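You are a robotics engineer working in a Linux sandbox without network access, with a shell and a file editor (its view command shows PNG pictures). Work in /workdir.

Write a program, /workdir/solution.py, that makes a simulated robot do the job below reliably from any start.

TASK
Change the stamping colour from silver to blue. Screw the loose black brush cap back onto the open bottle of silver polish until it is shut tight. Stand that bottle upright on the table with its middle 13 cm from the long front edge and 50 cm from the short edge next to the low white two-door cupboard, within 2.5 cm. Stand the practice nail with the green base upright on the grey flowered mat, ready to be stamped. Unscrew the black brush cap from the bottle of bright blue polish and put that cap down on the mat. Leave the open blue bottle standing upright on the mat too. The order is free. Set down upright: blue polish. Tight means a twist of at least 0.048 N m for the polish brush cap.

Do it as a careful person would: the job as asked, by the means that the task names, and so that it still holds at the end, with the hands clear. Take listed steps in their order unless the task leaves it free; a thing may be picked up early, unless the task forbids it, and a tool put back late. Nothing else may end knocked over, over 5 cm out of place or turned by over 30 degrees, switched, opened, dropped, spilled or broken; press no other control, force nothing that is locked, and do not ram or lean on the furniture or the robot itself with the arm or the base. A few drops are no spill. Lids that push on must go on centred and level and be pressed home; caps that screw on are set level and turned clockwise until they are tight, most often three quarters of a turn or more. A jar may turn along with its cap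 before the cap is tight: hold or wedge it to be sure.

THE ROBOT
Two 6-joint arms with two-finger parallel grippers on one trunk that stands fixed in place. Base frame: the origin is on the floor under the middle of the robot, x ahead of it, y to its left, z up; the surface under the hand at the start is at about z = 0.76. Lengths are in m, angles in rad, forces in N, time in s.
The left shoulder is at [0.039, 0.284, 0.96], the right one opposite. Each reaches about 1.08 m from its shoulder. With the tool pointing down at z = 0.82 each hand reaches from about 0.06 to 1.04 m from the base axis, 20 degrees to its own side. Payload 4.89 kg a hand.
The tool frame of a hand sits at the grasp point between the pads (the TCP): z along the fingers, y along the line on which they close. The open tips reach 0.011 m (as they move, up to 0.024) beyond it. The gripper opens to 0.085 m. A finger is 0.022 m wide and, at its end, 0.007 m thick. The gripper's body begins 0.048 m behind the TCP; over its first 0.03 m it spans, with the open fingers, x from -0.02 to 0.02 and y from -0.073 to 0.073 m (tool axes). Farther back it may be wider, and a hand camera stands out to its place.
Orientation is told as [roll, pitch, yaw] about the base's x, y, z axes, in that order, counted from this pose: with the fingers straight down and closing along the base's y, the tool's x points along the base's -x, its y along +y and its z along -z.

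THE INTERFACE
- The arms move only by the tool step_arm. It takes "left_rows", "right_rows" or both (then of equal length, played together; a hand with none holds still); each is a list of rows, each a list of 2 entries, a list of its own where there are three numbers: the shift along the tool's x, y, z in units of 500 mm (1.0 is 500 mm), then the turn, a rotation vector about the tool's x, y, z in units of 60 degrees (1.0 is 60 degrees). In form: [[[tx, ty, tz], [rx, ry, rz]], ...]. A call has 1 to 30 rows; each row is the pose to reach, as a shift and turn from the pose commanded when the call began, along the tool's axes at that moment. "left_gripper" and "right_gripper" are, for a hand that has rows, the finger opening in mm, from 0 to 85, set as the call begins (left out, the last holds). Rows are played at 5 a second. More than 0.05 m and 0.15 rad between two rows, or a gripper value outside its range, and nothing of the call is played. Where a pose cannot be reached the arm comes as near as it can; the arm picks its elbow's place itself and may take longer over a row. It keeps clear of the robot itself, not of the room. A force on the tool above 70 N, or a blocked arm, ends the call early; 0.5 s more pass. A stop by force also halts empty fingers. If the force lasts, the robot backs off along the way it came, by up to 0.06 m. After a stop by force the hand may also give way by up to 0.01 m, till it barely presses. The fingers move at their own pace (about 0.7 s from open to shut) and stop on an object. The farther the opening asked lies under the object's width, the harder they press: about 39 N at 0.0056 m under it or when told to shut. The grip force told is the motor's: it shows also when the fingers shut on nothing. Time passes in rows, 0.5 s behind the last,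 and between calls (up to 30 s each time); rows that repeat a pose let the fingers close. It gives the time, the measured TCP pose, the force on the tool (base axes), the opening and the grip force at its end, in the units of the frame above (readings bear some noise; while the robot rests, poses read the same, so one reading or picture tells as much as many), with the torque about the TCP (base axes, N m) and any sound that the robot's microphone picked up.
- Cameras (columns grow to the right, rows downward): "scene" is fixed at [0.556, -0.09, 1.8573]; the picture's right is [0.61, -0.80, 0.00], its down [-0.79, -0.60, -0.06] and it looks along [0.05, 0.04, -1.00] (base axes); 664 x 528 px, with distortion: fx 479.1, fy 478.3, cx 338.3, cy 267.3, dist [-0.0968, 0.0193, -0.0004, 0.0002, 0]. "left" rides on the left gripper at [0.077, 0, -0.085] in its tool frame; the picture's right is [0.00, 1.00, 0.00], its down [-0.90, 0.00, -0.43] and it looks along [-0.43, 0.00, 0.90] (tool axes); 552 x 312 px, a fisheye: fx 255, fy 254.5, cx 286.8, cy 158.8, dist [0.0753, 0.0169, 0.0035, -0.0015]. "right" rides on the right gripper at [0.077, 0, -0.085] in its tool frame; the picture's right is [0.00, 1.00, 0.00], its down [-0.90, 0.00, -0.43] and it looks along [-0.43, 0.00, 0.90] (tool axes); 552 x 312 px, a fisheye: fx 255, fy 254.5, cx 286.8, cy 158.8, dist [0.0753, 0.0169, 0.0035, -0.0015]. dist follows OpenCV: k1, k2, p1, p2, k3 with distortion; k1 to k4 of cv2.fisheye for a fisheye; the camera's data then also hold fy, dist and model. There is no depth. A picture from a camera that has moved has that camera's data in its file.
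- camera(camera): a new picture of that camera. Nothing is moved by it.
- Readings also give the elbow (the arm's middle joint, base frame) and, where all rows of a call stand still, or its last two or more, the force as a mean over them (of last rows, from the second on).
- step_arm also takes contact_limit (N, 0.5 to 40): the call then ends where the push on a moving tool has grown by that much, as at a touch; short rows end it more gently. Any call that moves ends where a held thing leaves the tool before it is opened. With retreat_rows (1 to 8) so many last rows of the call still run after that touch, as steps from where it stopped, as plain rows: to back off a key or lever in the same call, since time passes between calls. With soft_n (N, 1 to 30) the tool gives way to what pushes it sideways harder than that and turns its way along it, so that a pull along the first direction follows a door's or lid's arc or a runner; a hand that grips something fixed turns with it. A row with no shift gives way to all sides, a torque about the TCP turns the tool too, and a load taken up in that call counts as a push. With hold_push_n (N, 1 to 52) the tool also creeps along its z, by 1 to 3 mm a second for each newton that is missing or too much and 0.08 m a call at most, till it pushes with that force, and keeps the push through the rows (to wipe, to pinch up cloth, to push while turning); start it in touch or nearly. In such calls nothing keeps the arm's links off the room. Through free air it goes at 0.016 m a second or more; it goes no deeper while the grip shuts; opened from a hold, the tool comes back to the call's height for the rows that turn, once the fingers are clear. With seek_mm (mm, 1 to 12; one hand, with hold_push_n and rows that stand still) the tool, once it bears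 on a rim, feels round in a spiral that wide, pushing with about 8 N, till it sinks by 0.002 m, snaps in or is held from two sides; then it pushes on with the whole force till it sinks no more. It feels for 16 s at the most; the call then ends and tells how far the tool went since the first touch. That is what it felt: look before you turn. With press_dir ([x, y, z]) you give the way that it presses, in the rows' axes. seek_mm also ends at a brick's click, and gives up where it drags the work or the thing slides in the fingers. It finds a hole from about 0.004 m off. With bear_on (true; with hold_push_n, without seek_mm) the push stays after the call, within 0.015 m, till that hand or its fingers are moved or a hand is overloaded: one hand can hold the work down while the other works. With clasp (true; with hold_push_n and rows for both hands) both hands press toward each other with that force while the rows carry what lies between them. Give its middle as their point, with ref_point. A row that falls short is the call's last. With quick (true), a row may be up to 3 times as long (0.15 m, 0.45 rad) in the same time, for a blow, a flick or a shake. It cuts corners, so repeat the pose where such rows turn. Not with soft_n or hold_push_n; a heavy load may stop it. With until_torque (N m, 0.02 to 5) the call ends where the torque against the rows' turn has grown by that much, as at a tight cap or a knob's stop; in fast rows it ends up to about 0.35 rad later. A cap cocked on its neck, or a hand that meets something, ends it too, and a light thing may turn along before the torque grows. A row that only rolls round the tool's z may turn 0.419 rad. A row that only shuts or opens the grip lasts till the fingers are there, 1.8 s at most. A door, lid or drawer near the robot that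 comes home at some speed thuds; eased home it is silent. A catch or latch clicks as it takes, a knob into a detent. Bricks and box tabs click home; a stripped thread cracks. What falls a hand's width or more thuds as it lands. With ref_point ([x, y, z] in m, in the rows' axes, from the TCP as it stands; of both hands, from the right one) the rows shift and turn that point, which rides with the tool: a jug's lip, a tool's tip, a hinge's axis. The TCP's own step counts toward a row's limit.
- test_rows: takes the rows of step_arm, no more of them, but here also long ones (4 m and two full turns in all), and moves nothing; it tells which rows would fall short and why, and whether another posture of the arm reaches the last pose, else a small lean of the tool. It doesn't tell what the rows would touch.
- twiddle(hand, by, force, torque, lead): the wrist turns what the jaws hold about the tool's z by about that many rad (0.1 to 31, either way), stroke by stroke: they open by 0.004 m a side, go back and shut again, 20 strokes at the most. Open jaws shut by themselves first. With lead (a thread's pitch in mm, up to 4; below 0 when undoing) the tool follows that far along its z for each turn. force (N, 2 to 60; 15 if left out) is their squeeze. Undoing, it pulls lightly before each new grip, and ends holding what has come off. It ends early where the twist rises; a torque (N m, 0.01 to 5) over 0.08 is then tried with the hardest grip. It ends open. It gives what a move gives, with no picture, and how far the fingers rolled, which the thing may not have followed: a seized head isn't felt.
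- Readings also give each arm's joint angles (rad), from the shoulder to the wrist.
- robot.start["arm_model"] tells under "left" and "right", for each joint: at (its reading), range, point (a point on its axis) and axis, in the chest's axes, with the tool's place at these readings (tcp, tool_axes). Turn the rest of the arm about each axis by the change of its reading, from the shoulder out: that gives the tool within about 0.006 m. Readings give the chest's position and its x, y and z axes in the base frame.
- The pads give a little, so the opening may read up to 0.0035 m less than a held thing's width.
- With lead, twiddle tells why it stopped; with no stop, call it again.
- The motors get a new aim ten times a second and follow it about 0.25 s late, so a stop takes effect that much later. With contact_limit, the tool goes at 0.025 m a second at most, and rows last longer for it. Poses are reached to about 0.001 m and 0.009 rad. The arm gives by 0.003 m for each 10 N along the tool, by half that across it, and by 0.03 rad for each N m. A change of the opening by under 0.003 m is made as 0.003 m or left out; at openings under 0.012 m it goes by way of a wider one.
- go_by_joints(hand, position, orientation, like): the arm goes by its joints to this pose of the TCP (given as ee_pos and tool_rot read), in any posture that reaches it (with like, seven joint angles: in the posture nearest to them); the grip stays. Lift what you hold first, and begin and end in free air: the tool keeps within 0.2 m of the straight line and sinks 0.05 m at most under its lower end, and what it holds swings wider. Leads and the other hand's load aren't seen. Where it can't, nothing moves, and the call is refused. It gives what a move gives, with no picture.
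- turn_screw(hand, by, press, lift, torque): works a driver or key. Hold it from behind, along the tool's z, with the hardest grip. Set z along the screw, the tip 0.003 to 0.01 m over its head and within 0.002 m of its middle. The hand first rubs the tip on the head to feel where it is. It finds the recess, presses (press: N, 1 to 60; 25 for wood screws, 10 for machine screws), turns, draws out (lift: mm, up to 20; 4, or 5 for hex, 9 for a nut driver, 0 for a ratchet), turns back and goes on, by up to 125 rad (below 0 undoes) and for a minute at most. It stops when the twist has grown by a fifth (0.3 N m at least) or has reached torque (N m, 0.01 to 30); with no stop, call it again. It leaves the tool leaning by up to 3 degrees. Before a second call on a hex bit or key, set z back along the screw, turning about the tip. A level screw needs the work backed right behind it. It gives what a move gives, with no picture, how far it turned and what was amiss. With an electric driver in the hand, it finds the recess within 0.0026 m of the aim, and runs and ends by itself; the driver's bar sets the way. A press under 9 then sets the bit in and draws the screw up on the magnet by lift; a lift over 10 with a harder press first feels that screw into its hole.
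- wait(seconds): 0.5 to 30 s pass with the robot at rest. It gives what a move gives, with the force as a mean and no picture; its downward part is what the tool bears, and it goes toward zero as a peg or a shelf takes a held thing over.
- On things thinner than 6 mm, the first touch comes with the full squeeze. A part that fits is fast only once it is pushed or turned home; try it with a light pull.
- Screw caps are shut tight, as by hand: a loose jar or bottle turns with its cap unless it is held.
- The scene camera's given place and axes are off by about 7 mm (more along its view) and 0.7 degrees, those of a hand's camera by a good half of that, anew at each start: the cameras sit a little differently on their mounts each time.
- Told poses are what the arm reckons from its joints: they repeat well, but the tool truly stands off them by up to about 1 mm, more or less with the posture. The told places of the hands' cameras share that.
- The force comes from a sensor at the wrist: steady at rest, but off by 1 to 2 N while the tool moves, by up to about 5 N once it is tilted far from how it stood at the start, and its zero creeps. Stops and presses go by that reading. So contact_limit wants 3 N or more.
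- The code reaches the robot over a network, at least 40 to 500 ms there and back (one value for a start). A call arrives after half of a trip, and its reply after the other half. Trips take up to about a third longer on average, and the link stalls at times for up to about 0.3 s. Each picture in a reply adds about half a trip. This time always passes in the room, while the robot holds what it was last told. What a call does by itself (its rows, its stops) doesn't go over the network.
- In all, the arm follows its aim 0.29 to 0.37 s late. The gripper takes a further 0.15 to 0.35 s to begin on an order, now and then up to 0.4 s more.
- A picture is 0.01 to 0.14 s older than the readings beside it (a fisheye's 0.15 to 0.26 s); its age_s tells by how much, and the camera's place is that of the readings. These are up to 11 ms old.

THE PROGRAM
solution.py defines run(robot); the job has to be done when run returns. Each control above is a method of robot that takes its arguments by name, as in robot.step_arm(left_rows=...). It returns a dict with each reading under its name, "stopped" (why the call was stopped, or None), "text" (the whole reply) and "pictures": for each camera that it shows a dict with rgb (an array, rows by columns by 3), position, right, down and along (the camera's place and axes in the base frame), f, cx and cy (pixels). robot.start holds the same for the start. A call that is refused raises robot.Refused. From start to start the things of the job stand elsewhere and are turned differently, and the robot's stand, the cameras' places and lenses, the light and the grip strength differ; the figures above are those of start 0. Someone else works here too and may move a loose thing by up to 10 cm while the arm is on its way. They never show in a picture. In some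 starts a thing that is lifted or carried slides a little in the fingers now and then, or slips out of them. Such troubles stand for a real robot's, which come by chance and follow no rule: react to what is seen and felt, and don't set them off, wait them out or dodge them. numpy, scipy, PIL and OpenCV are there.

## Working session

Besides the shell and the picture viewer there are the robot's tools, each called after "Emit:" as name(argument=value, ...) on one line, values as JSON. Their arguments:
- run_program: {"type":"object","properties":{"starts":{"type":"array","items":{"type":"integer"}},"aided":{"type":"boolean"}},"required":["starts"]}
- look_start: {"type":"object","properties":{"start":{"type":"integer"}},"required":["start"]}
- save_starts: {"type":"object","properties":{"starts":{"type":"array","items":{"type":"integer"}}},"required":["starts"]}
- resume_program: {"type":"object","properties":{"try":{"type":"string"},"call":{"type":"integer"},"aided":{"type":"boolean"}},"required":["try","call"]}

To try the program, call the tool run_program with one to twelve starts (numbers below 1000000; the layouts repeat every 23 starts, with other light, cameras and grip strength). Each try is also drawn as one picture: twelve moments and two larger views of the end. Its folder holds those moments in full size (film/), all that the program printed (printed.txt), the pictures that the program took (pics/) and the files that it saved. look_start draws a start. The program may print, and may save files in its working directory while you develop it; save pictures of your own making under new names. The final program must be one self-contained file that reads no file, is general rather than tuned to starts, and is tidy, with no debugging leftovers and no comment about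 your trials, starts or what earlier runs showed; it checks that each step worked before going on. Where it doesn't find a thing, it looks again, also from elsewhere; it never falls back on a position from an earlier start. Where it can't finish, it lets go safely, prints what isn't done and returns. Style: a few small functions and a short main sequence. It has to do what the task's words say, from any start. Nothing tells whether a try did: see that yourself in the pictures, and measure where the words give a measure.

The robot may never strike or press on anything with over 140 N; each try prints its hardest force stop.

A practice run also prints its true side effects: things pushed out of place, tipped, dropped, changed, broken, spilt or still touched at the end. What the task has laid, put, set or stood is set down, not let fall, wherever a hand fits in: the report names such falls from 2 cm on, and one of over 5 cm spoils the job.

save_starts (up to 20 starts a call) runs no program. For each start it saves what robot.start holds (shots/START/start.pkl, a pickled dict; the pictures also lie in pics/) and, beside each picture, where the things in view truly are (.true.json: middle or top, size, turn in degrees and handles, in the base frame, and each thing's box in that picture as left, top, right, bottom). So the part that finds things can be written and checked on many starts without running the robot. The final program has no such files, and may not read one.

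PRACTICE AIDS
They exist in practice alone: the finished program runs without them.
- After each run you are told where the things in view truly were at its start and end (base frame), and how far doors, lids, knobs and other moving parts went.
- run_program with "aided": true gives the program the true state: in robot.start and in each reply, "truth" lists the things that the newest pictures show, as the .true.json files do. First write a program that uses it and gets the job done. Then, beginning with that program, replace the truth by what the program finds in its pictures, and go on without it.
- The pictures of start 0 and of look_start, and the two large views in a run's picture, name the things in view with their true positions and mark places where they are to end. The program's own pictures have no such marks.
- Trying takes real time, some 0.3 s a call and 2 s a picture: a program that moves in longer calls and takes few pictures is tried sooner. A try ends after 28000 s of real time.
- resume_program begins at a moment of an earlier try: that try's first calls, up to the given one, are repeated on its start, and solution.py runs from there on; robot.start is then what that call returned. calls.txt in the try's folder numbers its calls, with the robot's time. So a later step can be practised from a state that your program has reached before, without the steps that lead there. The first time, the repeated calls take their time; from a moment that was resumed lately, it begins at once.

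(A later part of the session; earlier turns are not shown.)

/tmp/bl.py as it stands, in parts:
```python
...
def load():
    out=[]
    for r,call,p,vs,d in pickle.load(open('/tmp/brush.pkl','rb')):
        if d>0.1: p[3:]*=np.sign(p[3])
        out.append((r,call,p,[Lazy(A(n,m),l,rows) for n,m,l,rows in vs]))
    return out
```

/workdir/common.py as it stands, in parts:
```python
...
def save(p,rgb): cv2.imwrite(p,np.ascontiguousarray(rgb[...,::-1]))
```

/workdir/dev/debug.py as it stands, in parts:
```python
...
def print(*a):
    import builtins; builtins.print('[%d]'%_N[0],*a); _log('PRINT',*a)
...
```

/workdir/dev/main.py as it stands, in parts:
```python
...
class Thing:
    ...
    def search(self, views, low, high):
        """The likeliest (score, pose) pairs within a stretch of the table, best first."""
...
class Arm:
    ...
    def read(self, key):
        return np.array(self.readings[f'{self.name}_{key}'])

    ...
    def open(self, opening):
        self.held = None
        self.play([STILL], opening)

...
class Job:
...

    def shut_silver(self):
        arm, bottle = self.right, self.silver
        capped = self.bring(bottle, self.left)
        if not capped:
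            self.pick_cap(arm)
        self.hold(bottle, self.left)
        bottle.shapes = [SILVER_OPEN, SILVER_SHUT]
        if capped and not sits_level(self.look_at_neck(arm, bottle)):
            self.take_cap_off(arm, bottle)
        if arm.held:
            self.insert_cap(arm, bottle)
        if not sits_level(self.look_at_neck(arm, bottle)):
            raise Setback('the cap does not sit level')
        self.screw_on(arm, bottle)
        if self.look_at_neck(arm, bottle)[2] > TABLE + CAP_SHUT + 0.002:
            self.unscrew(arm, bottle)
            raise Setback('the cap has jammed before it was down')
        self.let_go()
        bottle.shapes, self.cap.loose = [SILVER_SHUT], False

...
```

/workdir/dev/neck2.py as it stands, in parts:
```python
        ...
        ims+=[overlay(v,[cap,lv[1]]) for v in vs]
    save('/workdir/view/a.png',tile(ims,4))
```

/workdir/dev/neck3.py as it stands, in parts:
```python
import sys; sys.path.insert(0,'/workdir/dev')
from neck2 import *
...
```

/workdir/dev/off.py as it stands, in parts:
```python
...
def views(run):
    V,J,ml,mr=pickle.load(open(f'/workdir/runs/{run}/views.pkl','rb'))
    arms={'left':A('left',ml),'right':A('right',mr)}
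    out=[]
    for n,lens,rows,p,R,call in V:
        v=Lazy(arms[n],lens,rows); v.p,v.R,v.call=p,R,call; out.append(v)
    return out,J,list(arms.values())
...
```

Emit:
run_program(starts=[134,133,123,119,102,21])

```text
start 134: the program ran to its end; ended at 845 s after 361 calls; force stops 0; side effects: none; picture: runs/032_start134/film.png
truly, at the start (base frame, m): silver stamping polish middle [0.782, -0.199, 0.783], turned -119.0 degrees; table front strip top [0.655, -0.05, 0.76], turned -90.0 degrees; practice nail on the green stand middle [0.949, 0.192, 0.777], turned -44.0 degrees; flowered work mat middle [0.948, -0.05, 0.761], turned -90.0 degrees; blue stamping polish middle [0.7, -0.2, 0.783], turned -90.0 degrees; polish brush cap middle [0.7, -0.2, 0.798], turned -90.0 degrees; sticky roll middle [0.74, 0.399, 0.783], turned to -0.0 degrees (shut 0.0, open 360.0); polish brush cap middle [0.865, -0.365, 0.798], turned -101.0 degrees; polish brush cap middle [0.87, -0.43, 0.798], turned -59.0 degrees; practice nail on the white stand middle [0.84, 0.12, 0.778], turned -95.0 degrees; practice nail on the pink stand middle [0.85, 0.205, 0.777], turned -86.0 degrees; practice nail on the grey stand middle [0.833, 0.065, 0.778], turned -78.0 degrees; white stamping polish middle [0.865, -0.365, 0.783], turned -101.0 degrees; lint roller middle [0.74, 0.45, 0.783], turned -90.0 degrees; practice nail on the yellow stand middle [0.855, 0.265, 0.777], turned -68.0 degrees
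truly, at the end (base frame, m): silver stamping polish middle [0.659, 0.201, 0.783], turned -147.0 degrees; table front strip top [0.655, -0.05, 0.76], turned -90.0 degrees; practice nail on the green stand middle [0.854, -0.008, 0.778], turned -44.0 degrees; flowered work mat middle [0.949, -0.051, 0.761], turned -90.0 degrees; blue stamping polish middle [0.869, -0.192, 0.785], turned -70.0 degrees; polish brush cap middle [0.659, 0.201, 0.798], turned -17.0 degrees; sticky roll middle [0.74, 0.399, 0.783], turned to -0.0 degrees (shut 0.0, open 360.0); lint roller middle [0.74, 0.45, 0.783], turned -90.0 degrees; polish brush cap middle [0.865, -0.365, 0.798], turned -101.0 degrees; polish brush cap middle [0.87, -0.43, 0.798], turned -59.0 degrees; white stamping polish middle [0.865, -0.365, 0.783], turned -101.0 degrees
truly, parts that move: sticky roll turns from 0 (shut) to 360 (open) degrees: -0 at the start, -0 to -0 on the way, -0 at the end; jelly stamper head slides from 0 (shut) to 4 (open) mm: -0 at the start, -0 to -0 on the way, -0 at the end; dispenser lid turns from 0 (shut) to 125 (open) degrees: 0 at the start, 0 to 0 on the way, 0 at the end; dryer fan turns from 0 (shut) to 360 (open) degrees: 0 at the start, 0 to 0 on the way, 0 at the end
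[361] Done.

start 133: the program ran to its end; ended at 808 s after 363 calls; force stops 0; side effects: none; picture: runs/032_start133/film.png
truly, at the start (base frame, m): silver stamping polish middle [0.461, 0.004, 0.783], turned -79.0 degrees; table front strip top [0.555, -0.05, 0.76], turned -90.0 degrees; practice nail on the green stand middle [0.865, 0.208, 0.777], turned -90.0 degrees; flowered work mat middle [0.848, -0.05, 0.761], turned -90.0 degrees; blue stamping polish middle [0.6, -0.2, 0.783], turned -90.0 degrees; polish brush cap middle [0.765, -0.365, 0.798], turned -101.0 degrees; polish brush cap middle [0.6, -0.2, 0.798], turned -90.0 degrees; polish brush cap middle [0.825, -0.31, 0.798], turned -87.0 degrees; polish brush cap middle [0.77, -0.43, 0.798], turned -59.0 degrees; polish brush cap middle [0.835, -0.37, 0.798], turned -73.0 degrees; white stamping polish middle [0.765, -0.365, 0.783], turned -101.0 degrees; black stamping polish middle [0.825, -0.31, 0.783], turned -87.0 degrees; gel polish bottle middle [0.77, -0.43, 0.783], turned -59.0 degrees; top coat bottle middle [0.835, -0.37, 0.783], turned -73.0 degrees; sticky roll middle [0.64, 0.399, 0.783], turned to -0.0 degrees (shut 0.0, open 360.0); practice nail on the yellow stand middle [0.755, 0.265, 0.777], turned -68.0 degrees
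truly, at the end (base frame, m): silver stamping polish middle [0.555, 0.201, 0.783], turned -128.0 degrees; table front strip top [0.555, -0.05, 0.76], turned -90.0 degrees; practice nail on the green stand middle [0.754, -0.004, 0.778], turned -109.0 degrees; flowered work mat middle [0.848, -0.05, 0.761], turned -90.0 degrees; blue stamping polish middle [0.777, -0.198, 0.785], turned -87.0 degrees; sticky roll middle [0.64, 0.399, 0.783], turned to -0.0 degrees (shut 0.0, open 360.0); lint roller middle [0.64, 0.45, 0.783], turned -90.0 degrees; polish brush cap middle [0.555, 0.201, 0.798], turned -4.0 degrees; polish brush cap middle [0.765, -0.365, 0.798], turned -101.0 degrees; polish brush cap middle [0.77, -0.43, 0.798], turned -59.0 degrees; white stamping polish middle [0.765, -0.365, 0.783], turned -101.0 degrees; gel polish bottle middle [0.77, -0.43, 0.783], turned -59.0 degrees; clean-up brush middle [0.764, 0.373, 0.764], turned 3.0 degrees; dotting tool middle [0.762, 0.33, 0.764], turned -4.0 degrees; practice nail on the yellow stand middle [0.755, 0.265, 0.777], turned -68.0 degrees; polish brush cap middle [0.835, -0.37, 0.798], turned -73.0 degrees
truly, parts that move: sticky roll turns from 0 (shut) to 360 (open) degrees: -0 at the start, -0 to -0 on the way, -0 at the end; jelly stamper head slides from 0 (shut) to 4 (open) mm: -0 at the start, -0 to -0 on the way, -0 at the end; dispenser lid turns from 0 (shut) to 125 (open) degrees: 0 at the start, 0 to 0 on the way, 0 at the end; dryer fan turns from 0 (shut) to 360 (open) degrees: 0 at the start, 0 to 0 on the way, 0 at the end
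[363] Done.

start 123: the program ran to its end; ended at 865 s after 363 calls; force stops 0; side effects: none; picture: runs/032_start123/film.png
truly, at the start (base frame, m): silver stamping polish middle [0.542, 0.045, 0.783], turned -61.0 degrees; table front strip top [0.605, -0.1, 0.76], turned -90.0 degrees; practice nail on the green stand middle [0.934, 0.152, 0.777], turned 45.0 degrees; flowered work mat middle [0.898, -0.1, 0.761], turned -90.0 degrees; blue stamping polish middle [0.65, -0.25, 0.783], turned -90.0 degrees; polish brush cap middle [0.65, -0.25, 0.798], turned -90.0 degrees; sticky roll middle [0.69, 0.349, 0.783], turned to -0.0 degrees (shut 0.0, open 360.0); practice nail on the pink stand middle [0.8, 0.155, 0.777], turned -86.0 degrees; practice nail on the yellow stand middle [0.805, 0.215, 0.777], turned -68.0 degrees; practice nail on the white stand middle [0.79, 0.07, 0.778], turned -95.0 degrees; practice nail on the grey stand middle [0.783, 0.015, 0.778], turned -78.0 degrees; dotting tool middle [0.812, 0.28, 0.764], turned -4.0 degrees; lint roller middle [0.69, 0.4, 0.783], turned -90.0 degrees; practice nail on the black stand middle [0.85, 0.075, 0.778], turned -104.0 degrees; practice nail on the purple stand middle [0.872, 0.218, 0.777], turned -98.0 degrees; clean-up brush middle [0.814, 0.323, 0.764], turned 3.0 degrees
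truly, at the end (base frame, m): silver stamping polish middle [0.609, 0.151, 0.783], turned -109.0 degrees; table front strip top [0.605, -0.1, 0.76], turned -90.0 degrees; practice nail on the green stand middle [0.804, -0.046, 0.778], turned 44.0 degrees; flowered work mat middle [0.898, -0.101, 0.761], turned -90.0 degrees; blue stamping polish middle [0.824, -0.242, 0.785], turned -68.0 degrees; lint roller middle [0.69, 0.4, 0.783], turned -90.0 degrees; sticky roll middle [0.69, 0.349, 0.783], turned to -0.0 degrees (shut 0.0, open 360.0); polish brush cap middle [0.609, 0.151, 0.798], turned -9.0 degrees; polish brush cap middle [0.815, -0.415, 0.798], turned -101.0 degrees; polish brush cap middle [0.82, -0.48, 0.798], turned -59.0 degrees; white stamping polish middle [0.815, -0.415, 0.783], turned -101.0 degrees; gel polish bottle middle [0.82, -0.48, 0.783], turned -59.0 degrees; clean-up brush middle [0.814, 0.323, 0.764], turned 3.0 degrees; polish brush cap middle [0.875, -0.36, 0.798], turned -87.0 degrees; dotting tool middle [0.812, 0.28, 0.764], turned -4.0 degrees; polish brush cap middle [0.885, -0.42, 0.798], turned -73.0 degrees
truly, parts that move: sticky roll turns from 0 (shut) to 360 (open) degrees: -0 at the start, -0 to -0 on the way, -0 at the end; jelly stamper head slides from 0 (shut) to 4 (open) mm: -0 at the start, -0 to -0 on the way, -0 at the end; dispenser lid turns from 0 (shut) to 125 (open) degrees: 0 at the start, 0 to 0 on the way, 0 at the end; dryer fan turns from 0 (shut) to 360 (open) degrees: 0 at the start, 0 to 0 on the way, 0 at the end; dryer power key slides from 0 (shut) to 2 (open) mm: -0 at the start, -0 to -0 on the way, -0 at the end
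[363] Done.

start 119: the program ran to its end; ended at 915 s after 422 calls; force stops 0; side effects: none; picture: runs/032_start119/film.png
truly, at the start (base frame, m): silver stamping polish middle [0.461, 0.043, 0.783], turned 171.0 degrees; table front strip top [0.555, -0.1, 0.76], turned -90.0 degrees; practice nail on the green stand middle [0.87, 0.148, 0.777], turned 130.0 degrees; flowered work mat middle [0.848, -0.1, 0.761], turned -90.0 degrees; blue stamping polish middle [0.6, -0.25, 0.783], turned -90.0 degrees; sticky roll middle [0.64, 0.349, 0.783], turned to -0.0 degrees (shut 0.0, open 360.0); polish brush cap middle [0.765, -0.415, 0.798], turned -101.0 degrees; dotting tool middle [0.762, 0.281, 0.764], turned -4.0 degrees; clean-up brush middle [0.764, 0.323, 0.764], turned 3.0 degrees; practice nail on the yellow stand middle [0.755, 0.215, 0.777], turned -68.0 degrees; polish brush cap middle [0.77, -0.48, 0.798], turned -59.0 degrees; lint roller middle [0.64, 0.401, 0.783], turned -90.0 degrees; practice nail on the purple stand middle [0.822, 0.218, 0.777], turned -98.0 degrees; practice nail on the pink stand middle [0.75, 0.155, 0.777], turned -86.0 degrees; polish brush cap middle [0.835, -0.42, 0.798], turned -73.0 degrees; polish brush cap middle [0.825, -0.36, 0.798], turned -87.0 degrees
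truly, at the end (base frame, m): silver stamping polish middle [0.556, 0.152, 0.783], turned 33.0 degrees; table front strip top [0.555, -0.1, 0.76], turned -90.0 degrees; practice nail on the green stand middle [0.801, 0.005, 0.778], turned 135.0 degrees; flowered work mat middle [0.85, -0.104, 0.761], turned -90.0 degrees; blue stamping polish middle [0.771, -0.245, 0.785], turned -68.0 degrees; lint roller middle [0.64, 0.401, 0.783], turned -90.0 degrees; sticky roll middle [0.64, 0.349, 0.783], turned to -0.0 degrees (shut 0.0, open 360.0); polish brush cap middle [0.556, 0.152, 0.798], turned -15.0 degrees; polish brush cap middle [0.765, -0.415, 0.798], turned -101.0 degrees; polish brush cap middle [0.77, -0.48, 0.798], turned -59.0 degrees; white stamping polish middle [0.765, -0.415, 0.783], turned -101.0 degrees; gel polish bottle middle [0.77, -0.48, 0.783], turned -59.0 degrees; clean-up brush middle [0.764, 0.323, 0.764], turned 3.0 degrees; polish brush cap middle [0.825, -0.36, 0.798], turned -87.0 degrees; polish brush cap middle [0.835, -0.42, 0.798], turned -73.0 degrees; dotting tool middle [0.762, 0.281, 0.764], turned -4.0 degrees
truly, parts that move: sticky roll turns from 0 (shut) to 360 (open) degrees: -0 at the start, -0 to -0 on the way, -0 at the end; jelly stamper head slides from 0 (shut) to 4 (open) mm: -0 at the start, -0 to -0 on the way, -0 at the end; dispenser lid turns from 0 (shut) to 125 (open) degrees: 0 at the start, 0 to 0 on the way, 0 at the end; dryer fan turns from 0 (shut) to 360 (open) degrees: 0 at the start, 0 to 0 on the way, 0 at the end; dryer power key slides from 0 (shut) to 2 (open) mm: -0 at the start, -0 to -0 on the way, -0 at the end
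[302] open_blue: the loose cap has slipped from the fingers
[422] Done.

start 102: the program ran to its end; ended at 763 s after 374 calls; force stops 0; side effects: none; picture: runs/032_start102/film.png
truly, at the start (base frame, m): silver stamping polish middle [0.571, 0.1, 0.783], turned -25.0 degrees; table front strip top [0.605, -0.1, 0.76], turned -90.0 degrees; practice nail on the green stand middle [0.899, 0.159, 0.777], turned -35.0 degrees; flowered work mat middle [0.898, -0.1, 0.761], turned -90.0 degrees; blue stamping polish middle [0.65, -0.25, 0.783], turned -90.0 degrees; polish brush cap middle [0.65, -0.25, 0.798], turned -90.0 degrees; polish brush cap middle [0.815, -0.415, 0.798], turned -101.0 degrees; polish brush cap middle [0.875, -0.36, 0.798], turned -87.0 degrees; white stamping polish middle [0.815, -0.415, 0.783], turned -101.0 degrees; polish brush cap middle [0.891, -0.115, 0.77], turned 32.0 degrees; practice nail on the grey stand middle [0.783, 0.015, 0.778], turned -78.0 degrees; scraper card middle [0.899, -0.189, 0.762], turned -93.0 degrees; black stamping polish middle [0.875, -0.36, 0.783], turned -87.0 degrees; polish brush cap middle [0.82, -0.48, 0.798], turned -59.0 degrees; penguin stamping plate middle [0.889, -0.088, 0.762], turned 126.0 degrees; polish brush cap middle [0.885, -0.42, 0.798], turned -73.0 degrees
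truly, at the end (base frame, m): silver stamping polish middle [0.607, 0.154, 0.783], turned -4.0 degrees; table front strip top [0.605, -0.1, 0.76], turned -90.0 degrees; practice nail on the green stand middle [0.806, -0.052, 0.778], turned -4.0 degrees; flowered work mat middle [0.898, -0.1, 0.761], turned -90.0 degrees; blue stamping polish middle [0.827, -0.243, 0.785], turned -67.0 degrees; lint roller middle [0.69, 0.4, 0.783], turned -90.0 degrees; sticky roll middle [0.69, 0.349, 0.783], turned to -0.0 degrees (shut 0.0, open 360.0); polish brush cap middle [0.607, 0.154, 0.798], turned -16.0 degrees; polish brush cap middle [0.815, -0.415, 0.798], turned -101.0 degrees; polish brush cap middle [0.82, -0.48, 0.798], turned -59.0 degrees; white stamping polish middle [0.815, -0.415, 0.783], turned -101.0 degrees; gel polish bottle middle [0.82, -0.48, 0.783], turned -59.0 degrees; clean-up brush middle [0.814, 0.323, 0.764], turned 3.0 degrees; polish brush cap middle [0.875, -0.36, 0.798], turned -87.0 degrees; dotting tool middle [0.812, 0.28, 0.764], turned -4.0 degrees; polish brush cap middle [0.885, -0.42, 0.798], turned -73.0 degrees
truly, parts that move: sticky roll turns from 0 (shut) to 360 (open) degrees: -0 at the start, -0 to -0 on the way, -0 at the end; jelly stamper head slides from 0 (shut) to 4 (open) mm: -0 at the start, -0 to -0 on the way, -0 at the end; dispenser lid turns from 0 (shut) to 125 (open) degrees: 0 at the start, 0 to 0 on the way, 0 at the end; dryer fan turns from 0 (shut) to 360 (open) degrees: 0 at the start, 0 to 0 on the way, 0 at the end
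[374] Done.

start 21: the program ran to its end; ended at 773 s after 356 calls; force stops 0; side effects: none; picture: runs/032_start21/film.png
truly, at the start (base frame, m): silver stamping polish middle [0.496, 0.077, 0.783], turned -146.0 degrees; table front strip top [0.605, -0.1, 0.76], turned -90.0 degrees; practice nail on the green stand middle [0.924, 0.177, 0.777], turned 103.0 degrees; flowered work mat middle [0.898, -0.1, 0.761], turned -90.0 degrees; blue stamping polish middle [0.65, -0.25, 0.783], turned -90.0 degrees; polish brush cap middle [0.65, -0.25, 0.798], turned -90.0 degrees; sticky roll middle [0.69, 0.349, 0.783], turned to -0.0 degrees (shut 0.0, open 360.0); practice nail on the yellow stand middle [0.805, 0.215, 0.777], turned -68.0 degrees; practice nail on the pink stand middle [0.8, 0.155, 0.777], turned -86.0 degrees; practice nail on the white stand middle [0.79, 0.07, 0.778], turned -95.0 degrees; lint roller middle [0.69, 0.4, 0.783], turned -90.0 degrees; dotting tool middle [0.812, 0.28, 0.764], turned -4.0 degrees; clean-up brush middle [0.814, 0.323, 0.764], turned 3.0 degrees; practice nail on the purple stand middle [0.872, 0.218, 0.777], turned -98.0 degrees; practice nail on the grey stand middle [0.783, 0.015, 0.778], turned -78.0 degrees; practice nail on the black stand middle [0.85, 0.075, 0.778], turned -104.0 degrees
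truly, at the end (base frame, m): silver stamping polish middle [0.606, 0.152, 0.783], turned 171.0 degrees; table front strip top [0.605, -0.1, 0.76], turned -90.0 degrees; practice nail on the green stand middle [0.805, -0.048, 0.778], turned 47.0 degrees; flowered work mat middle [0.898, -0.101, 0.761], turned -90.0 degrees; blue stamping polish middle [0.824, -0.237, 0.785], turned -52.0 degrees; lint roller middle [0.69, 0.4, 0.783], turned -90.0 degrees; sticky roll middle [0.69, 0.349, 0.783], turned to -0.0 degrees (shut 0.0, open 360.0); polish brush cap middle [0.606, 0.152, 0.798], turned -10.0 degrees; polish brush cap middle [0.815, -0.415, 0.798], turned -101.0 degrees; polish brush cap middle [0.82, -0.48, 0.798], turned -59.0 degrees; white stamping polish middle [0.815, -0.415, 0.783], turned -101.0 degrees; gel polish bottle middle [0.82, -0.48, 0.783], turned -59.0 degrees; clean-up brush middle [0.814, 0.323, 0.764], turned 3.0 degrees; polish brush cap middle [0.875, -0.36, 0.798], turned -87.0 degrees; dotting tool middle [0.812, 0.28, 0.764], turned -4.0 degrees; polish brush cap middle [0.885, -0.42, 0.798], turned -73.0 degrees
truly, parts that move: sticky roll turns from 0 (shut) to 360 (open) degrees: -0 at the start, -0 to -0 on the way, -0 at the end; jelly stamper head slides from 0 (shut) to 4 (open) mm: -0 at the start, -0 to -0 on the way, -0 at the end; dispenser lid turns from 0 (shut) to 125 (open) degrees: 0 at the start, 0 to 0 on the way, 0 at the end; dryer fan turns from 0 (shut) to 360 (open) degrees: 0 at the start, 0 to 0 on the way, 0 at the end
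[356] Done.
```

```bash
cd /workdir; grep -B16 -A48 "PRINT open_blue" runs/032_start119/log.txt | cut -c1-210; grep -h way_to runs/032*/log.txt | cut -c1-100 | awk '{print $NF}' | sort | uniq -c
```

```text
[285] >> pull_cap  left blue bottle
[288]   play left None (contact_limit) [0.6122 0.0483 0.8625] yaw 28 F [-0.8  0.1  2.1] Tz 0.060 w 23.8/0 
[290]     refine (v70 v71) CAP_OUTLINE+p -> (0.495 [ 0.5593  0.0194  0.8165  0.      0.     -1.    ])
[290]     refine (v70 v71) CAP_OUTLINE+p -> (0.260 [ 0.5599  0.0156  0.8189 -0.094   0.351  -0.9317])
[290]     refine (v70 v71) CAP_OUTLINE -> (0.433 [ 0.5593  0.0194  0.8178  0.      0.     -1.    ])
[290] cap_on_neck -> [ 0.5593  0.0194  0.8178  0.      0.     -1.    ]
[291]   play left 44 {} [0.6048 0.0451 0.8503] yaw 28 F [-1.2 -0.1  2.1] Tz 0.050 w 43.7/0 
[292]   play left None (contact_limit) [0.5748 0.0277 0.83  ] yaw 28 F [-0.5  0.3  2. ] Tz 0.050 w 43.7/0 
[293]   play left 10.500 {} [0.5748 0.0278 0.83  ] yaw 28 F [-0.7  0.6  1.8] Tz 0.070 w 17.2/19 
[294]   play left None (contact_limit) [0.575  0.0286 0.8372] yaw 28 F [-0.8  0.2  1.1] Tz 0.050 w 17.2/19 
[295]   play left None (contact_limit) [0.5742 0.0283 0.8781] yaw 28 F [-1.  -0.3  1.2] Tz 0.020 w 16.8/18 
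[296]   play right 50 {} [0.5627 0.0093 0.7848] yaw -70 F [-0.7 -1.9  0.6] Tz -0.140 w 49.9/0 
[299] >> lay_cap  left -20
[299] roomiest -> [ 0.771 -0.16   0.761]
[301]   play left None (contact_limit) [ 0.7588 -0.155   0.818 ] yaw -20 F [1.  1.6 0.7] Tz -0.130 w 16.0/17 
[302]   play left None (contact_limit) [ 0.7596 -0.156   0.8062] yaw -20 F [1.5 0.8 1.5] Tz -0.080 w 10.5/0 stopped in row 3 (left hand): the held thing left the tool; the commanded pose is now the measured one
[302] PRINT open_blue: the loose cap has slipped from the fingers
[302] >> make_safe 
[303]   play left 40 {} [ 0.7595 -0.1561  0.8064] yaw -20 F [1.3 1.1 1.4] Tz -0.100 w 40.6/0 
[304] >> open_blue 
[310] search blue bottle v72 n3 0.523 [0.559  0.0202]  2nd 0.009 [ 0.58 -0.01]
[310] roomiest -> [0.56 0.02 0.76]
[310]     refine (v72 v73 v74) CAP_OUTLINE+p -> (-0.280 [ 0.5589  0.0219  0.8111  0.      0.     -1.    ])
[310]     refine (v72 v73 v74) CAP_OUTLINE+p -> (0.033 [ 0.5573  0.0264  0.8189  0.1817 -0.3147 -0.9317])
[310] cap_on_neck -> None
[310] >> place_cap 
[310] >> pick_cap  left
[317] search loose cap v75 n3 0.693 [ 0.7798 -0.1628] az 155 2nd 0.188 [ 0.77 -0.16]
[317] brush_score -> -0.078
[317] brush_score -> 0.567
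[317] >> lift_cap  left -24.954
[320] >> take  left loose cap
[322]   play left None (contact_limit) [ 0.7682 -0.1573  0.8575] yaw -25 F [0.4 1.6 1.5] Tz -0.120 w 30.4/0 
[323]     refine (v78) CAP_OUTLINE+p -> (0.649 [ 0.7791 -0.1629  0.7695  0.9226 -0.3858  0.    ])
[324]   play left None (contact_limit) [ 0.7687 -0.1571  0.7876] yaw -25 F [1.2 1.5 1.4] Tz -0.130 w 30.4/0 
[325]   play left 10.500 {} [ 0.7687 -0.1571  0.7877] yaw -25 F [1.5 2.  1.7] Tz -0.160 w 16.0/16 
[327] >> lay_cap  left -20
[327] roomiest -> [ 0.771 -0.16   0.761]
[330]   play left None (contact_limit) [ 0.7593 -0.1564  0.8177] yaw -20 F [1.2 1.6 1.5] Tz -0.150 w 16.0/16 
[331]   play left None (contact_limit) [ 0.7594 -0.1553  0.8071] yaw -20 F [0.7 1.4 0.7] Tz -0.120 w 16.0/16 
[332]   play left None (contact_limit) [ 0.7596 -0.156   0.7877] yaw -20 F [0.2 1.7 1.7] Tz -0.120 w 16.0/16 TOUCH
[333]   play left 30 {} [ 0.7596 -0.156   0.7877] yaw -20 F [0.1 1.8 1.3] Tz -0.130 w 30.4/0 
[342] search loose cap v79 n3 0.695 [ 0.772  -0.1616] az 161 2nd -0.098 [ 0.76 -0.15]
[342] brush_score -> -0.048
[342] brush_score -> 0.519
[342] >> place_blue 
[349] search blue bottle v82 n3 0.505 [0.559  0.0202]  2nd -0.006 [0.53 0.05]
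[349] roomiest -> [ 0.771 -0.245  0.761]
[350] way_to -> ([ 0.6338 -0.1374  0.7605] 0.035)
[350] >> take  right blue bottle
[352]   play right None (contact_limit) [0.5593 0.0197 0.8627] yaw 41 F [ 0.4 -1.   0.9] Tz 0.020 w 53.0/0 
[353]     refine (v85) p+p -> (0.644 [0.5599 0.0193 0.76   0.     0.     1.    ])
[354]   play right None (contact_limit) [0.5591 0.0199 0.7917] yaw 41 F [ 0.1 -1.6  0.6] Tz 0.000 w 53.0/0 
[355]   play right 20 {} [0.559  0.0204 0.7917] yaw 41 F [ 0.  -1.   0.5] Tz 0.010 w 27.3/19 
[359]   play right None (contact_limit) [ 0.7707 -0.2454  0.8129] yaw 59 F [ 0.2 -1.1  0.3] Tz 0.020 w 27.3/19 
[360]   play right None (contact_limit) [ 0.7706 -0.2453  0.7928] yaw 59 F [ 0.2 -1.5  1.2] Tz 0.010 w 27.3/19 TOUCH
[361]   play right 52 {} [ 0.7706 -0.2454  0.7928] yaw 59 F [ 0.3 -1.4  0.1] Tz 0.010 w 52.6/0 
[369] search blue bottle v86 n3 0.685 [ 0.7702 -0.2458]  2nd -0.011 [ 0.79 -0.21]
[369] >> place_nail 
[376] search green nail v89 n3 0.557 [0.8691 0.148 ]  2nd 0.054 [0.88 0.12]
[376] roomiest -> [0.801 0.005 0.761]
[376] way_to -> ([0.835  0.0765 0.7605] 0.085)
[376] >> take  left green nail
[378]   play left None (contact_limit) [0.8689 0.1478 0.8669] yaw -48 F [0.6 0.  0.1] Tz 0.010 w 40.6/0 
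[379]     refine (v92) p -> (0.620 [0.8689 0.148  0.76   0.     0.     1.    ])
     23 0.035)
      7 0.085)
```

```bash
cd /workdir; grep -B2 "way_to.*0.085" runs/032*/log.txt | grep -v roomiest | cut -c1-130; cat > dev/ways.py <<'E'
import sys,glob,re,pickle,numpy as np
for r in sorted(glob.glob('/workdir/runs/02[345]*')+glob.glob('/workdir/runs/032*')):
    try: V,J,ml,mr=pickle.load(open(r+'/views.pkl','rb'))
    except Exception: continue
    L=open(r+'/log.txt').read().split('>> place_nail')[1]
    num=lambda s:np.array([float(x) for x in re.findall(r'-?\d+\.\d*',s)])
    a=num(re.findall(r'search green nail \S+ n3 \S+ \[([^\]]*)\]',L.split('roomiest')[0])[-1]); b=num(re.search(r'roomiest -> \[([^\]]*)\]',L).group(1))[:2]
    F=J['free']; o=np.array(J['area'][0][:2])
    def room(P):
        c=np.clip(np.int32((P-o)/0.002),0,np.array(F.shape)-1); return F[c[...,0],c[...,1]]
    d=(b-a)/np.linalg.norm(b-a); s=np.array([-d[1],d[0]])
    print(r[-12:],a,b,[round(1000*float(room(np.linspace((a+b)/2+k*s,[a,b],20)).min())) for k in (0,.04,-.04,.08,-.08)])
E
python dev/ways.py
```

```text
runs/032_start102/log.txt-[327] search green nail v64 n3 0.570 [0.9    0.1578]  2nd 0.035 [0.9  0.18]
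runs/032_start102/log.txt:[327] way_to -> ([0.8535 0.0529 0.7605] 0.085)
--
runs/032_start119/log.txt-[69] search silver bottle v29 n3 0.571 [0.4603 0.0425]  2nd 0.056 [0.48 0.05]
runs/032_start119/log.txt:[70] way_to -> ([0.5101 0.0113 0.76  ] 0.085)
--
runs/032_start119/log.txt-[376] search green nail v89 n3 0.557 [0.8691 0.148 ]  2nd 0.054 [0.88 0.12]
runs/032_start119/log.txt:[376] way_to -> ([0.835  0.0765 0.7605] 0.085)
--
runs/032_start123/log.txt-[316] search green nail v64 n3 0.613 [0.9336 0.1528]  2nd 0.039 [0.93 0.18]
runs/032_start123/log.txt:[316] way_to -> ([0.8688 0.0539 0.7605] 0.085)
--
runs/032_start133/log.txt-[316] search green nail v66 n3 0.577 [0.8632 0.2085]  2nd 0.056 [0.87 0.23]
runs/032_start133/log.txt:[316] way_to -> ([0.8079 0.1029 0.7605] 0.085)
--
runs/032_start134/log.txt-[314] search green nail v64 n3 0.604 [0.9499 0.1916]  2nd 0.087 [0.97 0.17]
runs/032_start134/log.txt:[314] way_to -> ([0.9023 0.0919 0.7605] 0.085)
--
runs/032_start21/log.txt-[309] search green nail v64 n3 0.599 [0.9227 0.1767]  2nd 0.215 [0.89 0.2 ]
runs/032_start21/log.txt:[309] way_to -> ([0.8634 0.0649 0.7605] 0.085)
023_start101 [0.9536 0.1976] [ 0.855 -0.009] [2, 0, 0, 0, 0]
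023_start102 [0.8998 0.1577] [ 0.807 -0.052] [0, 0, 2, 0, 0]
023_start103 [0.8632 0.2579] [0.756 0.049] [4, 0, 0, 0, 0]
023_start104 [0.9277 0.2038] [ 0.807 -0.009] [0, 0, 0, 0, 0]
/023_start19 [0.9501 0.1932] [ 0.858 -0.004] [0, 0, 0, 0, 0]
/023_start42 [0.949  0.1926] [ 0.852 -0.004] [0, 0, 2, 0, 0]
024_start105 [0.9747 0.2276] [ 0.855 -0.004] [4, 0, 0, 0, 0]
024_start106 [0.9198 0.1888] [ 0.804 -0.007] [2, 0, 0, 0, 0]
024_start107 [0.9743 0.1472] [ 0.855 -0.057] [0, 0, 0, 0, 0]
024_start108 [0.9807 0.2065] [0.855 0.001] [4, 0, 0, 0, 0]
024_start109 [0.9649 0.1573] [ 0.855 -0.055] [2, 0, 2, 0, 0]
024_start110 [0.8633 0.2084] [ 0.753 -0.002] [2, 0, 0, 0, 0]
024_start112 [0.9014 0.1485] [ 0.807 -0.057] [0, 0, 0, 0, 0]
024_start113 [0.9249 0.1772] [ 0.807 -0.057] [4, 0, 3, 0, 0]
025_start113 [0.9251 0.1771] [ 0.807 -0.057] [4, 0, 3, 0, 0]
025_start114 [0.8673 0.1933] [ 0.753 -0.014] [10, 4, 0, 0, 0]
025_start115 [0.9157 0.2095] [ 0.807 -0.004] [6, 4, 0, 0, 0]
025_start116 [0.978  0.1593] [ 0.855 -0.043] [2, 0, 0, 0, 0]
025_start117 [0.9653 0.1589] [ 0.855 -0.05 ] [2, 0, 2, 0, 0]
025_start118 [0.9123 0.2461] [0.807 0.057] [2, 0, 0, 0, 0]
032_start102 [0.9    0.1578] [ 0.807 -0.052] [0, 0, 2, 0, 0]
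032_start119 [0.8691 0.148 ] [0.801 0.005] [16, 0, 0, 0, 2]
032_start123 [0.9336 0.1528] [ 0.804 -0.045] [14, 0, 0, 0, 0]
032_start133 [0.8632 0.2085] [ 0.7525 -0.0028] [2, 0, 0, 0, 0]
032_start134 [0.9499 0.1916] [ 0.8547 -0.0078] [0, 0, 0, 0, 0]
/032_start21 [0.9227 0.1767] [ 0.804 -0.047] [2, 0, 6, 0, 0]
```

```bash
cd /workdir; cat > dev/ways2.py <<'E'
import sys,glob,re,pickle,numpy as np,cv2
sys.path.insert(0,'/workdir/dev')
from common import grid as tile,save
ims=[]
for r in sorted(glob.glob('/workdir/runs/02[345]*')+glob.glob('/workdir/runs/032*')):
    try: V,J,ml,mr=pickle.load(open(r+'/views.pkl','rb'))
    except Exception: continue
    T=open(r+'/log.txt').read()
    num=lambda s:np.array([float(x) for x in re.findall(r'-?\d+\.\d*',s)])
    F=J['free']; o=np.array(J['area'][0][:2])
    def room(P):
        c=np.clip(np.int32((P-o)/0.002),0,np.array(F.shape)-1); return F[c[...,0],c[...,1]]
    out=[]; im=np.repeat(np.uint8(np.clip(F/0.035,0,1)*155+100*(F>0.035))[...,None],3,2).copy()
    for step,name in (('shut_silver','silver bottle'),('open_blue','blue bottle'),('place_blue','blue bottle')):
        L=T.split('>> '+step)[1]
        a=num(re.findall(r'search %s \S+ n3 \S+ \[([^\]]*)\]'%name,L.split('roomiest')[0])[-1]); b=num(re.search(r'roomiest -> \[([^\]]*)\]',L).group(1))[:2]
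        d=(b-a)/np.linalg.norm(b-a); s=np.array([-d[1],d[0]])
        out.append(max(round(1000*float(room(np.linspace((a+b)/2+k*s,[a,b],20)).min())) for k in (0,.04,-.04,.08,-.08)))
        px=lambda p:tuple(int(x) for x in ((p-o)/0.002)[::-1])
        cv2.line(im,px(a),px(b),(255,0,0) if step[0]=='s' else (0,0,255),2)
    print(r[-12:],out)
    im=cv2.resize(im[::-1,::-1],(256,166)); cv2.putText(im,r[-8:],(2,12),0,0.45,(255,0,0),1); ims.append(im)
save('/workdir/view/a.png',tile(ims[:25],5))
E
python dev/ways2.py
```

```text
023_start101 [215, 191, 73]
023_start102 [203, 195, 65]
023_start103 [133, 178, 71]
023_start104 [213, 201, 67]
/023_start19 [118, 191, 61]
/023_start42 [116, 191, 64]
024_start105 [218, 191, 68]
024_start106 [212, 197, 71]
024_start107 [89, 190, 63]
024_start108 [209, 191, 64]
024_start109 [204, 189, 59]
024_start110 [173, 165, 68]
024_start112 [196, 190, 62]
024_start113 [203, 198, 64]
025_start113 [202, 196, 62]
025_start114 [121, 167, 68]
025_start115 [212, 196, 62]
025_start116 [94, 188, 66]
025_start117 [151, 187, 65]
025_start118 [177, 184, 65]
032_start102 [202, 197, 65]
032_start119 [0, 90, 71]
032_start123 [206, 189, 64]
032_start133 [173, 165, 67]
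032_start134 [120, 194, 72]
/032_start21 [214, 198, 62]
```

View /workdir/view/a.png

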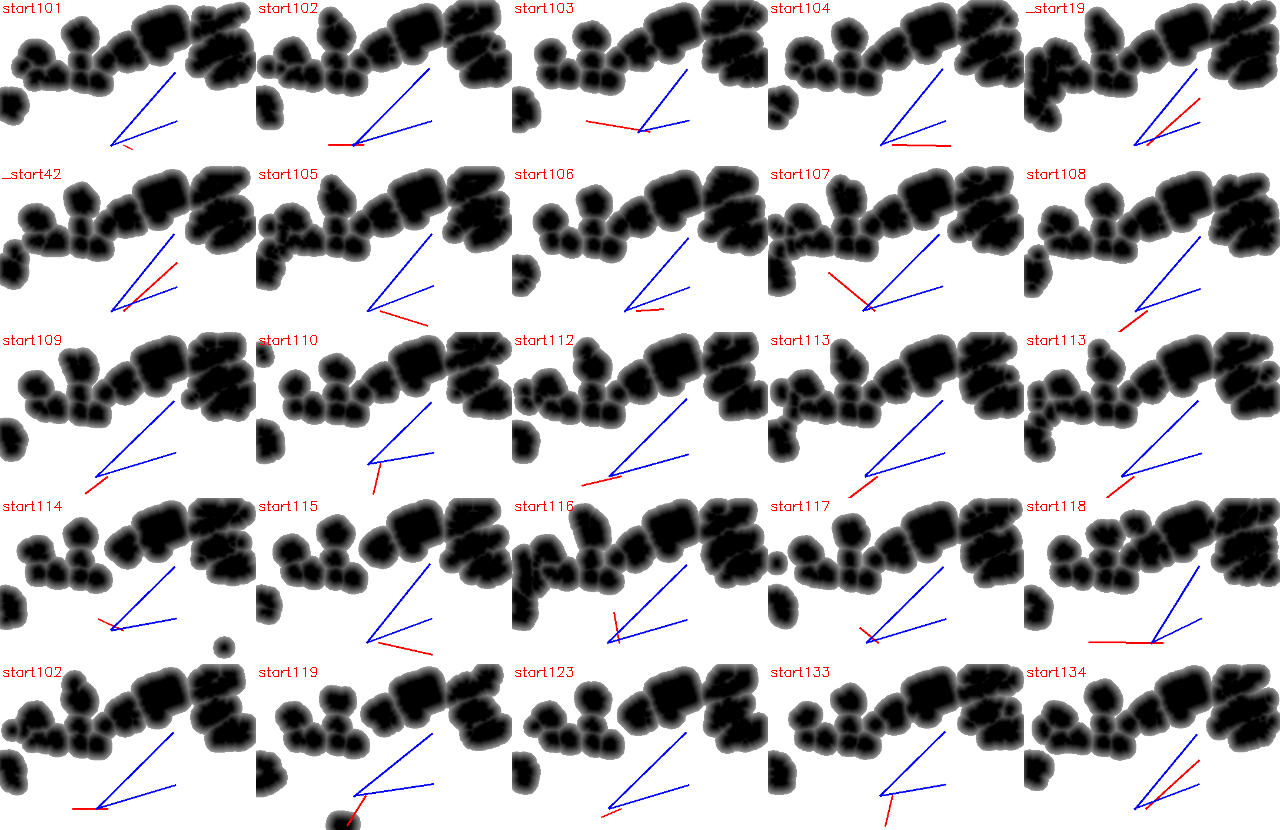

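```bash
cd /workdir; head -16 runs/032_start119/log.txt | cut -c1-220; grep -h -m1 "search silver" runs/02[345]*/log.txt runs/032*/log.txt | cut -c1-110; grep -n "map_room" dev/main.py
```

```text
[24] find_mat -> [[ 0.706 -0.307] [ 0.706  0.113] [ 0.985  0.113] [ 0.985 -0.307]]
[35]   play left None (contact_limit) [ 0.7906 -0.0342  0.8799] yaw -32 F [-0.1  0.  -0.4] Tz 0.000 w 85.0/0 
[38] find_mat -> [[ 0.706 -0.31 ] [ 0.706  0.107] [ 0.988  0.107] [ 0.988 -0.31 ]]
[38] find_corner -> ([0.426 0.652 0.76 ] [ 1. -0.  0.] [0. 1. 0.])
[38] search silver bottle v0 n17 0.313 [0.9393 0.0616]  2nd 0.310 [0.46 0.04]
[38] search blue bottle v0 n17 0.582 [ 0.6006 -0.2496]  2nd 0.291 [ 0.82 -0.36]
[38] search green nail v0 n17 0.618 [0.8698 0.1481]  2nd 0.331 [0.75 0.3 ]
[38] search loose cap v0 n17 0.493 [ 0.8291 -0.1211] az 26 2nd 0.416 [ 0.97 -0.27]
[38] >> shut_silver 
[44] search silver bottle v17 n3 0.117 [0.9283 0.0434]  2nd 0.058 [0.92 0.06]
[50] search silver bottle v20 n3 0.189 [0.8448 0.0942]  2nd 0.186 [0.87 0.15]
[56] search silver bottle v23 n3 0.064 [0.84   0.0902]  2nd 0.060 [0.87 0.07]
[62] search silver bottle v26 n3 0.073 [0.8567 0.1593]  2nd 0.045 [0.9  0.13]
[69] search silver bottle v29 n3 0.571 [0.4603 0.0425]  2nd 0.056 [0.48 0.05]
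[69] roomiest -> [ 0.56 -0.02  0.76]
[70] way_to -> ([0.5101 0.0113 0.76  ] 0.085)
[39] search silver bottle v0 n17 0.488 [ 0.6043 -0.0473]  2nd 0.253 [1.04 0.11]
[38] search silver bottle v0 n17 0.347 [0.5703 0.1009]  2nd 0.247 [ 0.86 -0.4 ]
[37] search silver bottle v0 n17 0.504 [0.597  0.1974]  2nd 0.193 [ 0.96 -0.35]
[38] search silver bottle v0 n17 0.470 [ 0.5666 -0.217 ]  2nd 0.270 [ 0.85 -0.46]
[39] search silver bottle v0 n17 0.298 [ 0.7824 -0.1985]  2nd 0.158 [1.04 0.11]
[39] search silver bottle v0 n17 0.347 [ 0.7795 -0.1984]  2nd 0.171 [1.   0.14]
[40] search silver bottle v0 n17 0.386 [ 0.5657 -0.1792]  2nd 0.157 [ 1.05 -0.39]
[38] search silver bottle v0 n17 0.462 [ 0.5754 -0.1118]  2nd 0.263 [ 1.03 -0.42]
[40] search silver bottle v0 n17 0.513 [0.7485 0.1384]  2nd 0.213 [1.   0.05]
[39] search silver bottle v0 n17 0.507 [0.5477 0.0752]  2nd 0.196 [1.04 0.11]
[40] search silver bottle v0 n17 0.436 [0.5639 0.0527]  2nd 0.198 [ 0.86 -0.45]
[37] search silver bottle v0 n17 0.412 [0.4609 0.0057]  2nd 0.220 [ 1.   -0.38]
[38] search silver bottle v0 n17 0.316 [0.5489 0.1115]  2nd 0.250 [ 0.85 -0.5 ]
[38] search silver bottle v0 n17 0.430 [0.4964 0.0758]  2nd 0.246 [ 1.06 -0.45]
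[38] search silver bottle v0 n17 0.413 [0.4971 0.0766]  2nd 0.175 [ 1.06 -0.45]
[37] search silver bottle v0 n17 0.541 [0.5995 0.0646]  2nd 0.233 [0.94 0.11]
[38] search silver bottle v0 n17 0.474 [ 0.5313 -0.2025]  2nd 0.199 [ 0.86 -0.43]
[40] search silver bottle v0 n17 0.465 [ 0.7267 -0.0053]  2nd 0.155 [ 0.85 -0.47]
[40] search silver bottle v0 n17 0.492 [0.6726 0.0411]  2nd 0.214 [ 1.02 -0.36]
[39] search silver bottle v0 n17 0.521 [0.5709 0.2335]  2nd 0.202 [ 1.05 -0.32]
[38] search silver bottle v0 n17 0.425 [0.5705 0.1015]  2nd 0.224 [ 1.06 -0.44]
[38] search silver bottle v0 n17 0.313 [0.9393 0.0616]  2nd 0.310 [0.46 0.04]
[38] search silver bottle v0 n17 0.424 [0.541  0.0456]  2nd 0.274 [0.97 0.07]
[37] search silver bottle v0 n17 0.386 [0.4615 0.0021]  2nd 0.235 [0.94 0.11]
[39] search silver bottle v0 n17 0.335 [ 0.7842 -0.1995]  2nd 0.211 [ 1.02 -0.31]
[38] search silver bottle v0 n17 0.428 [0.4939 0.0758]  2nd 0.208 [0.97 0.07]
597:        self.map_room()
599:    def map_room(self):
```

```bash
cd /workdir; cp dev/main.py solution.py; cp dev/main.py dev/main_033.py; grep -n -i -E "truth|open\(.*['\"]|pickle|debug|start [0-9]" solution.py; awk 'length>120' solution.py | wc -l; wc -l solution.py
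```

```text
0
1073 solution.py
```

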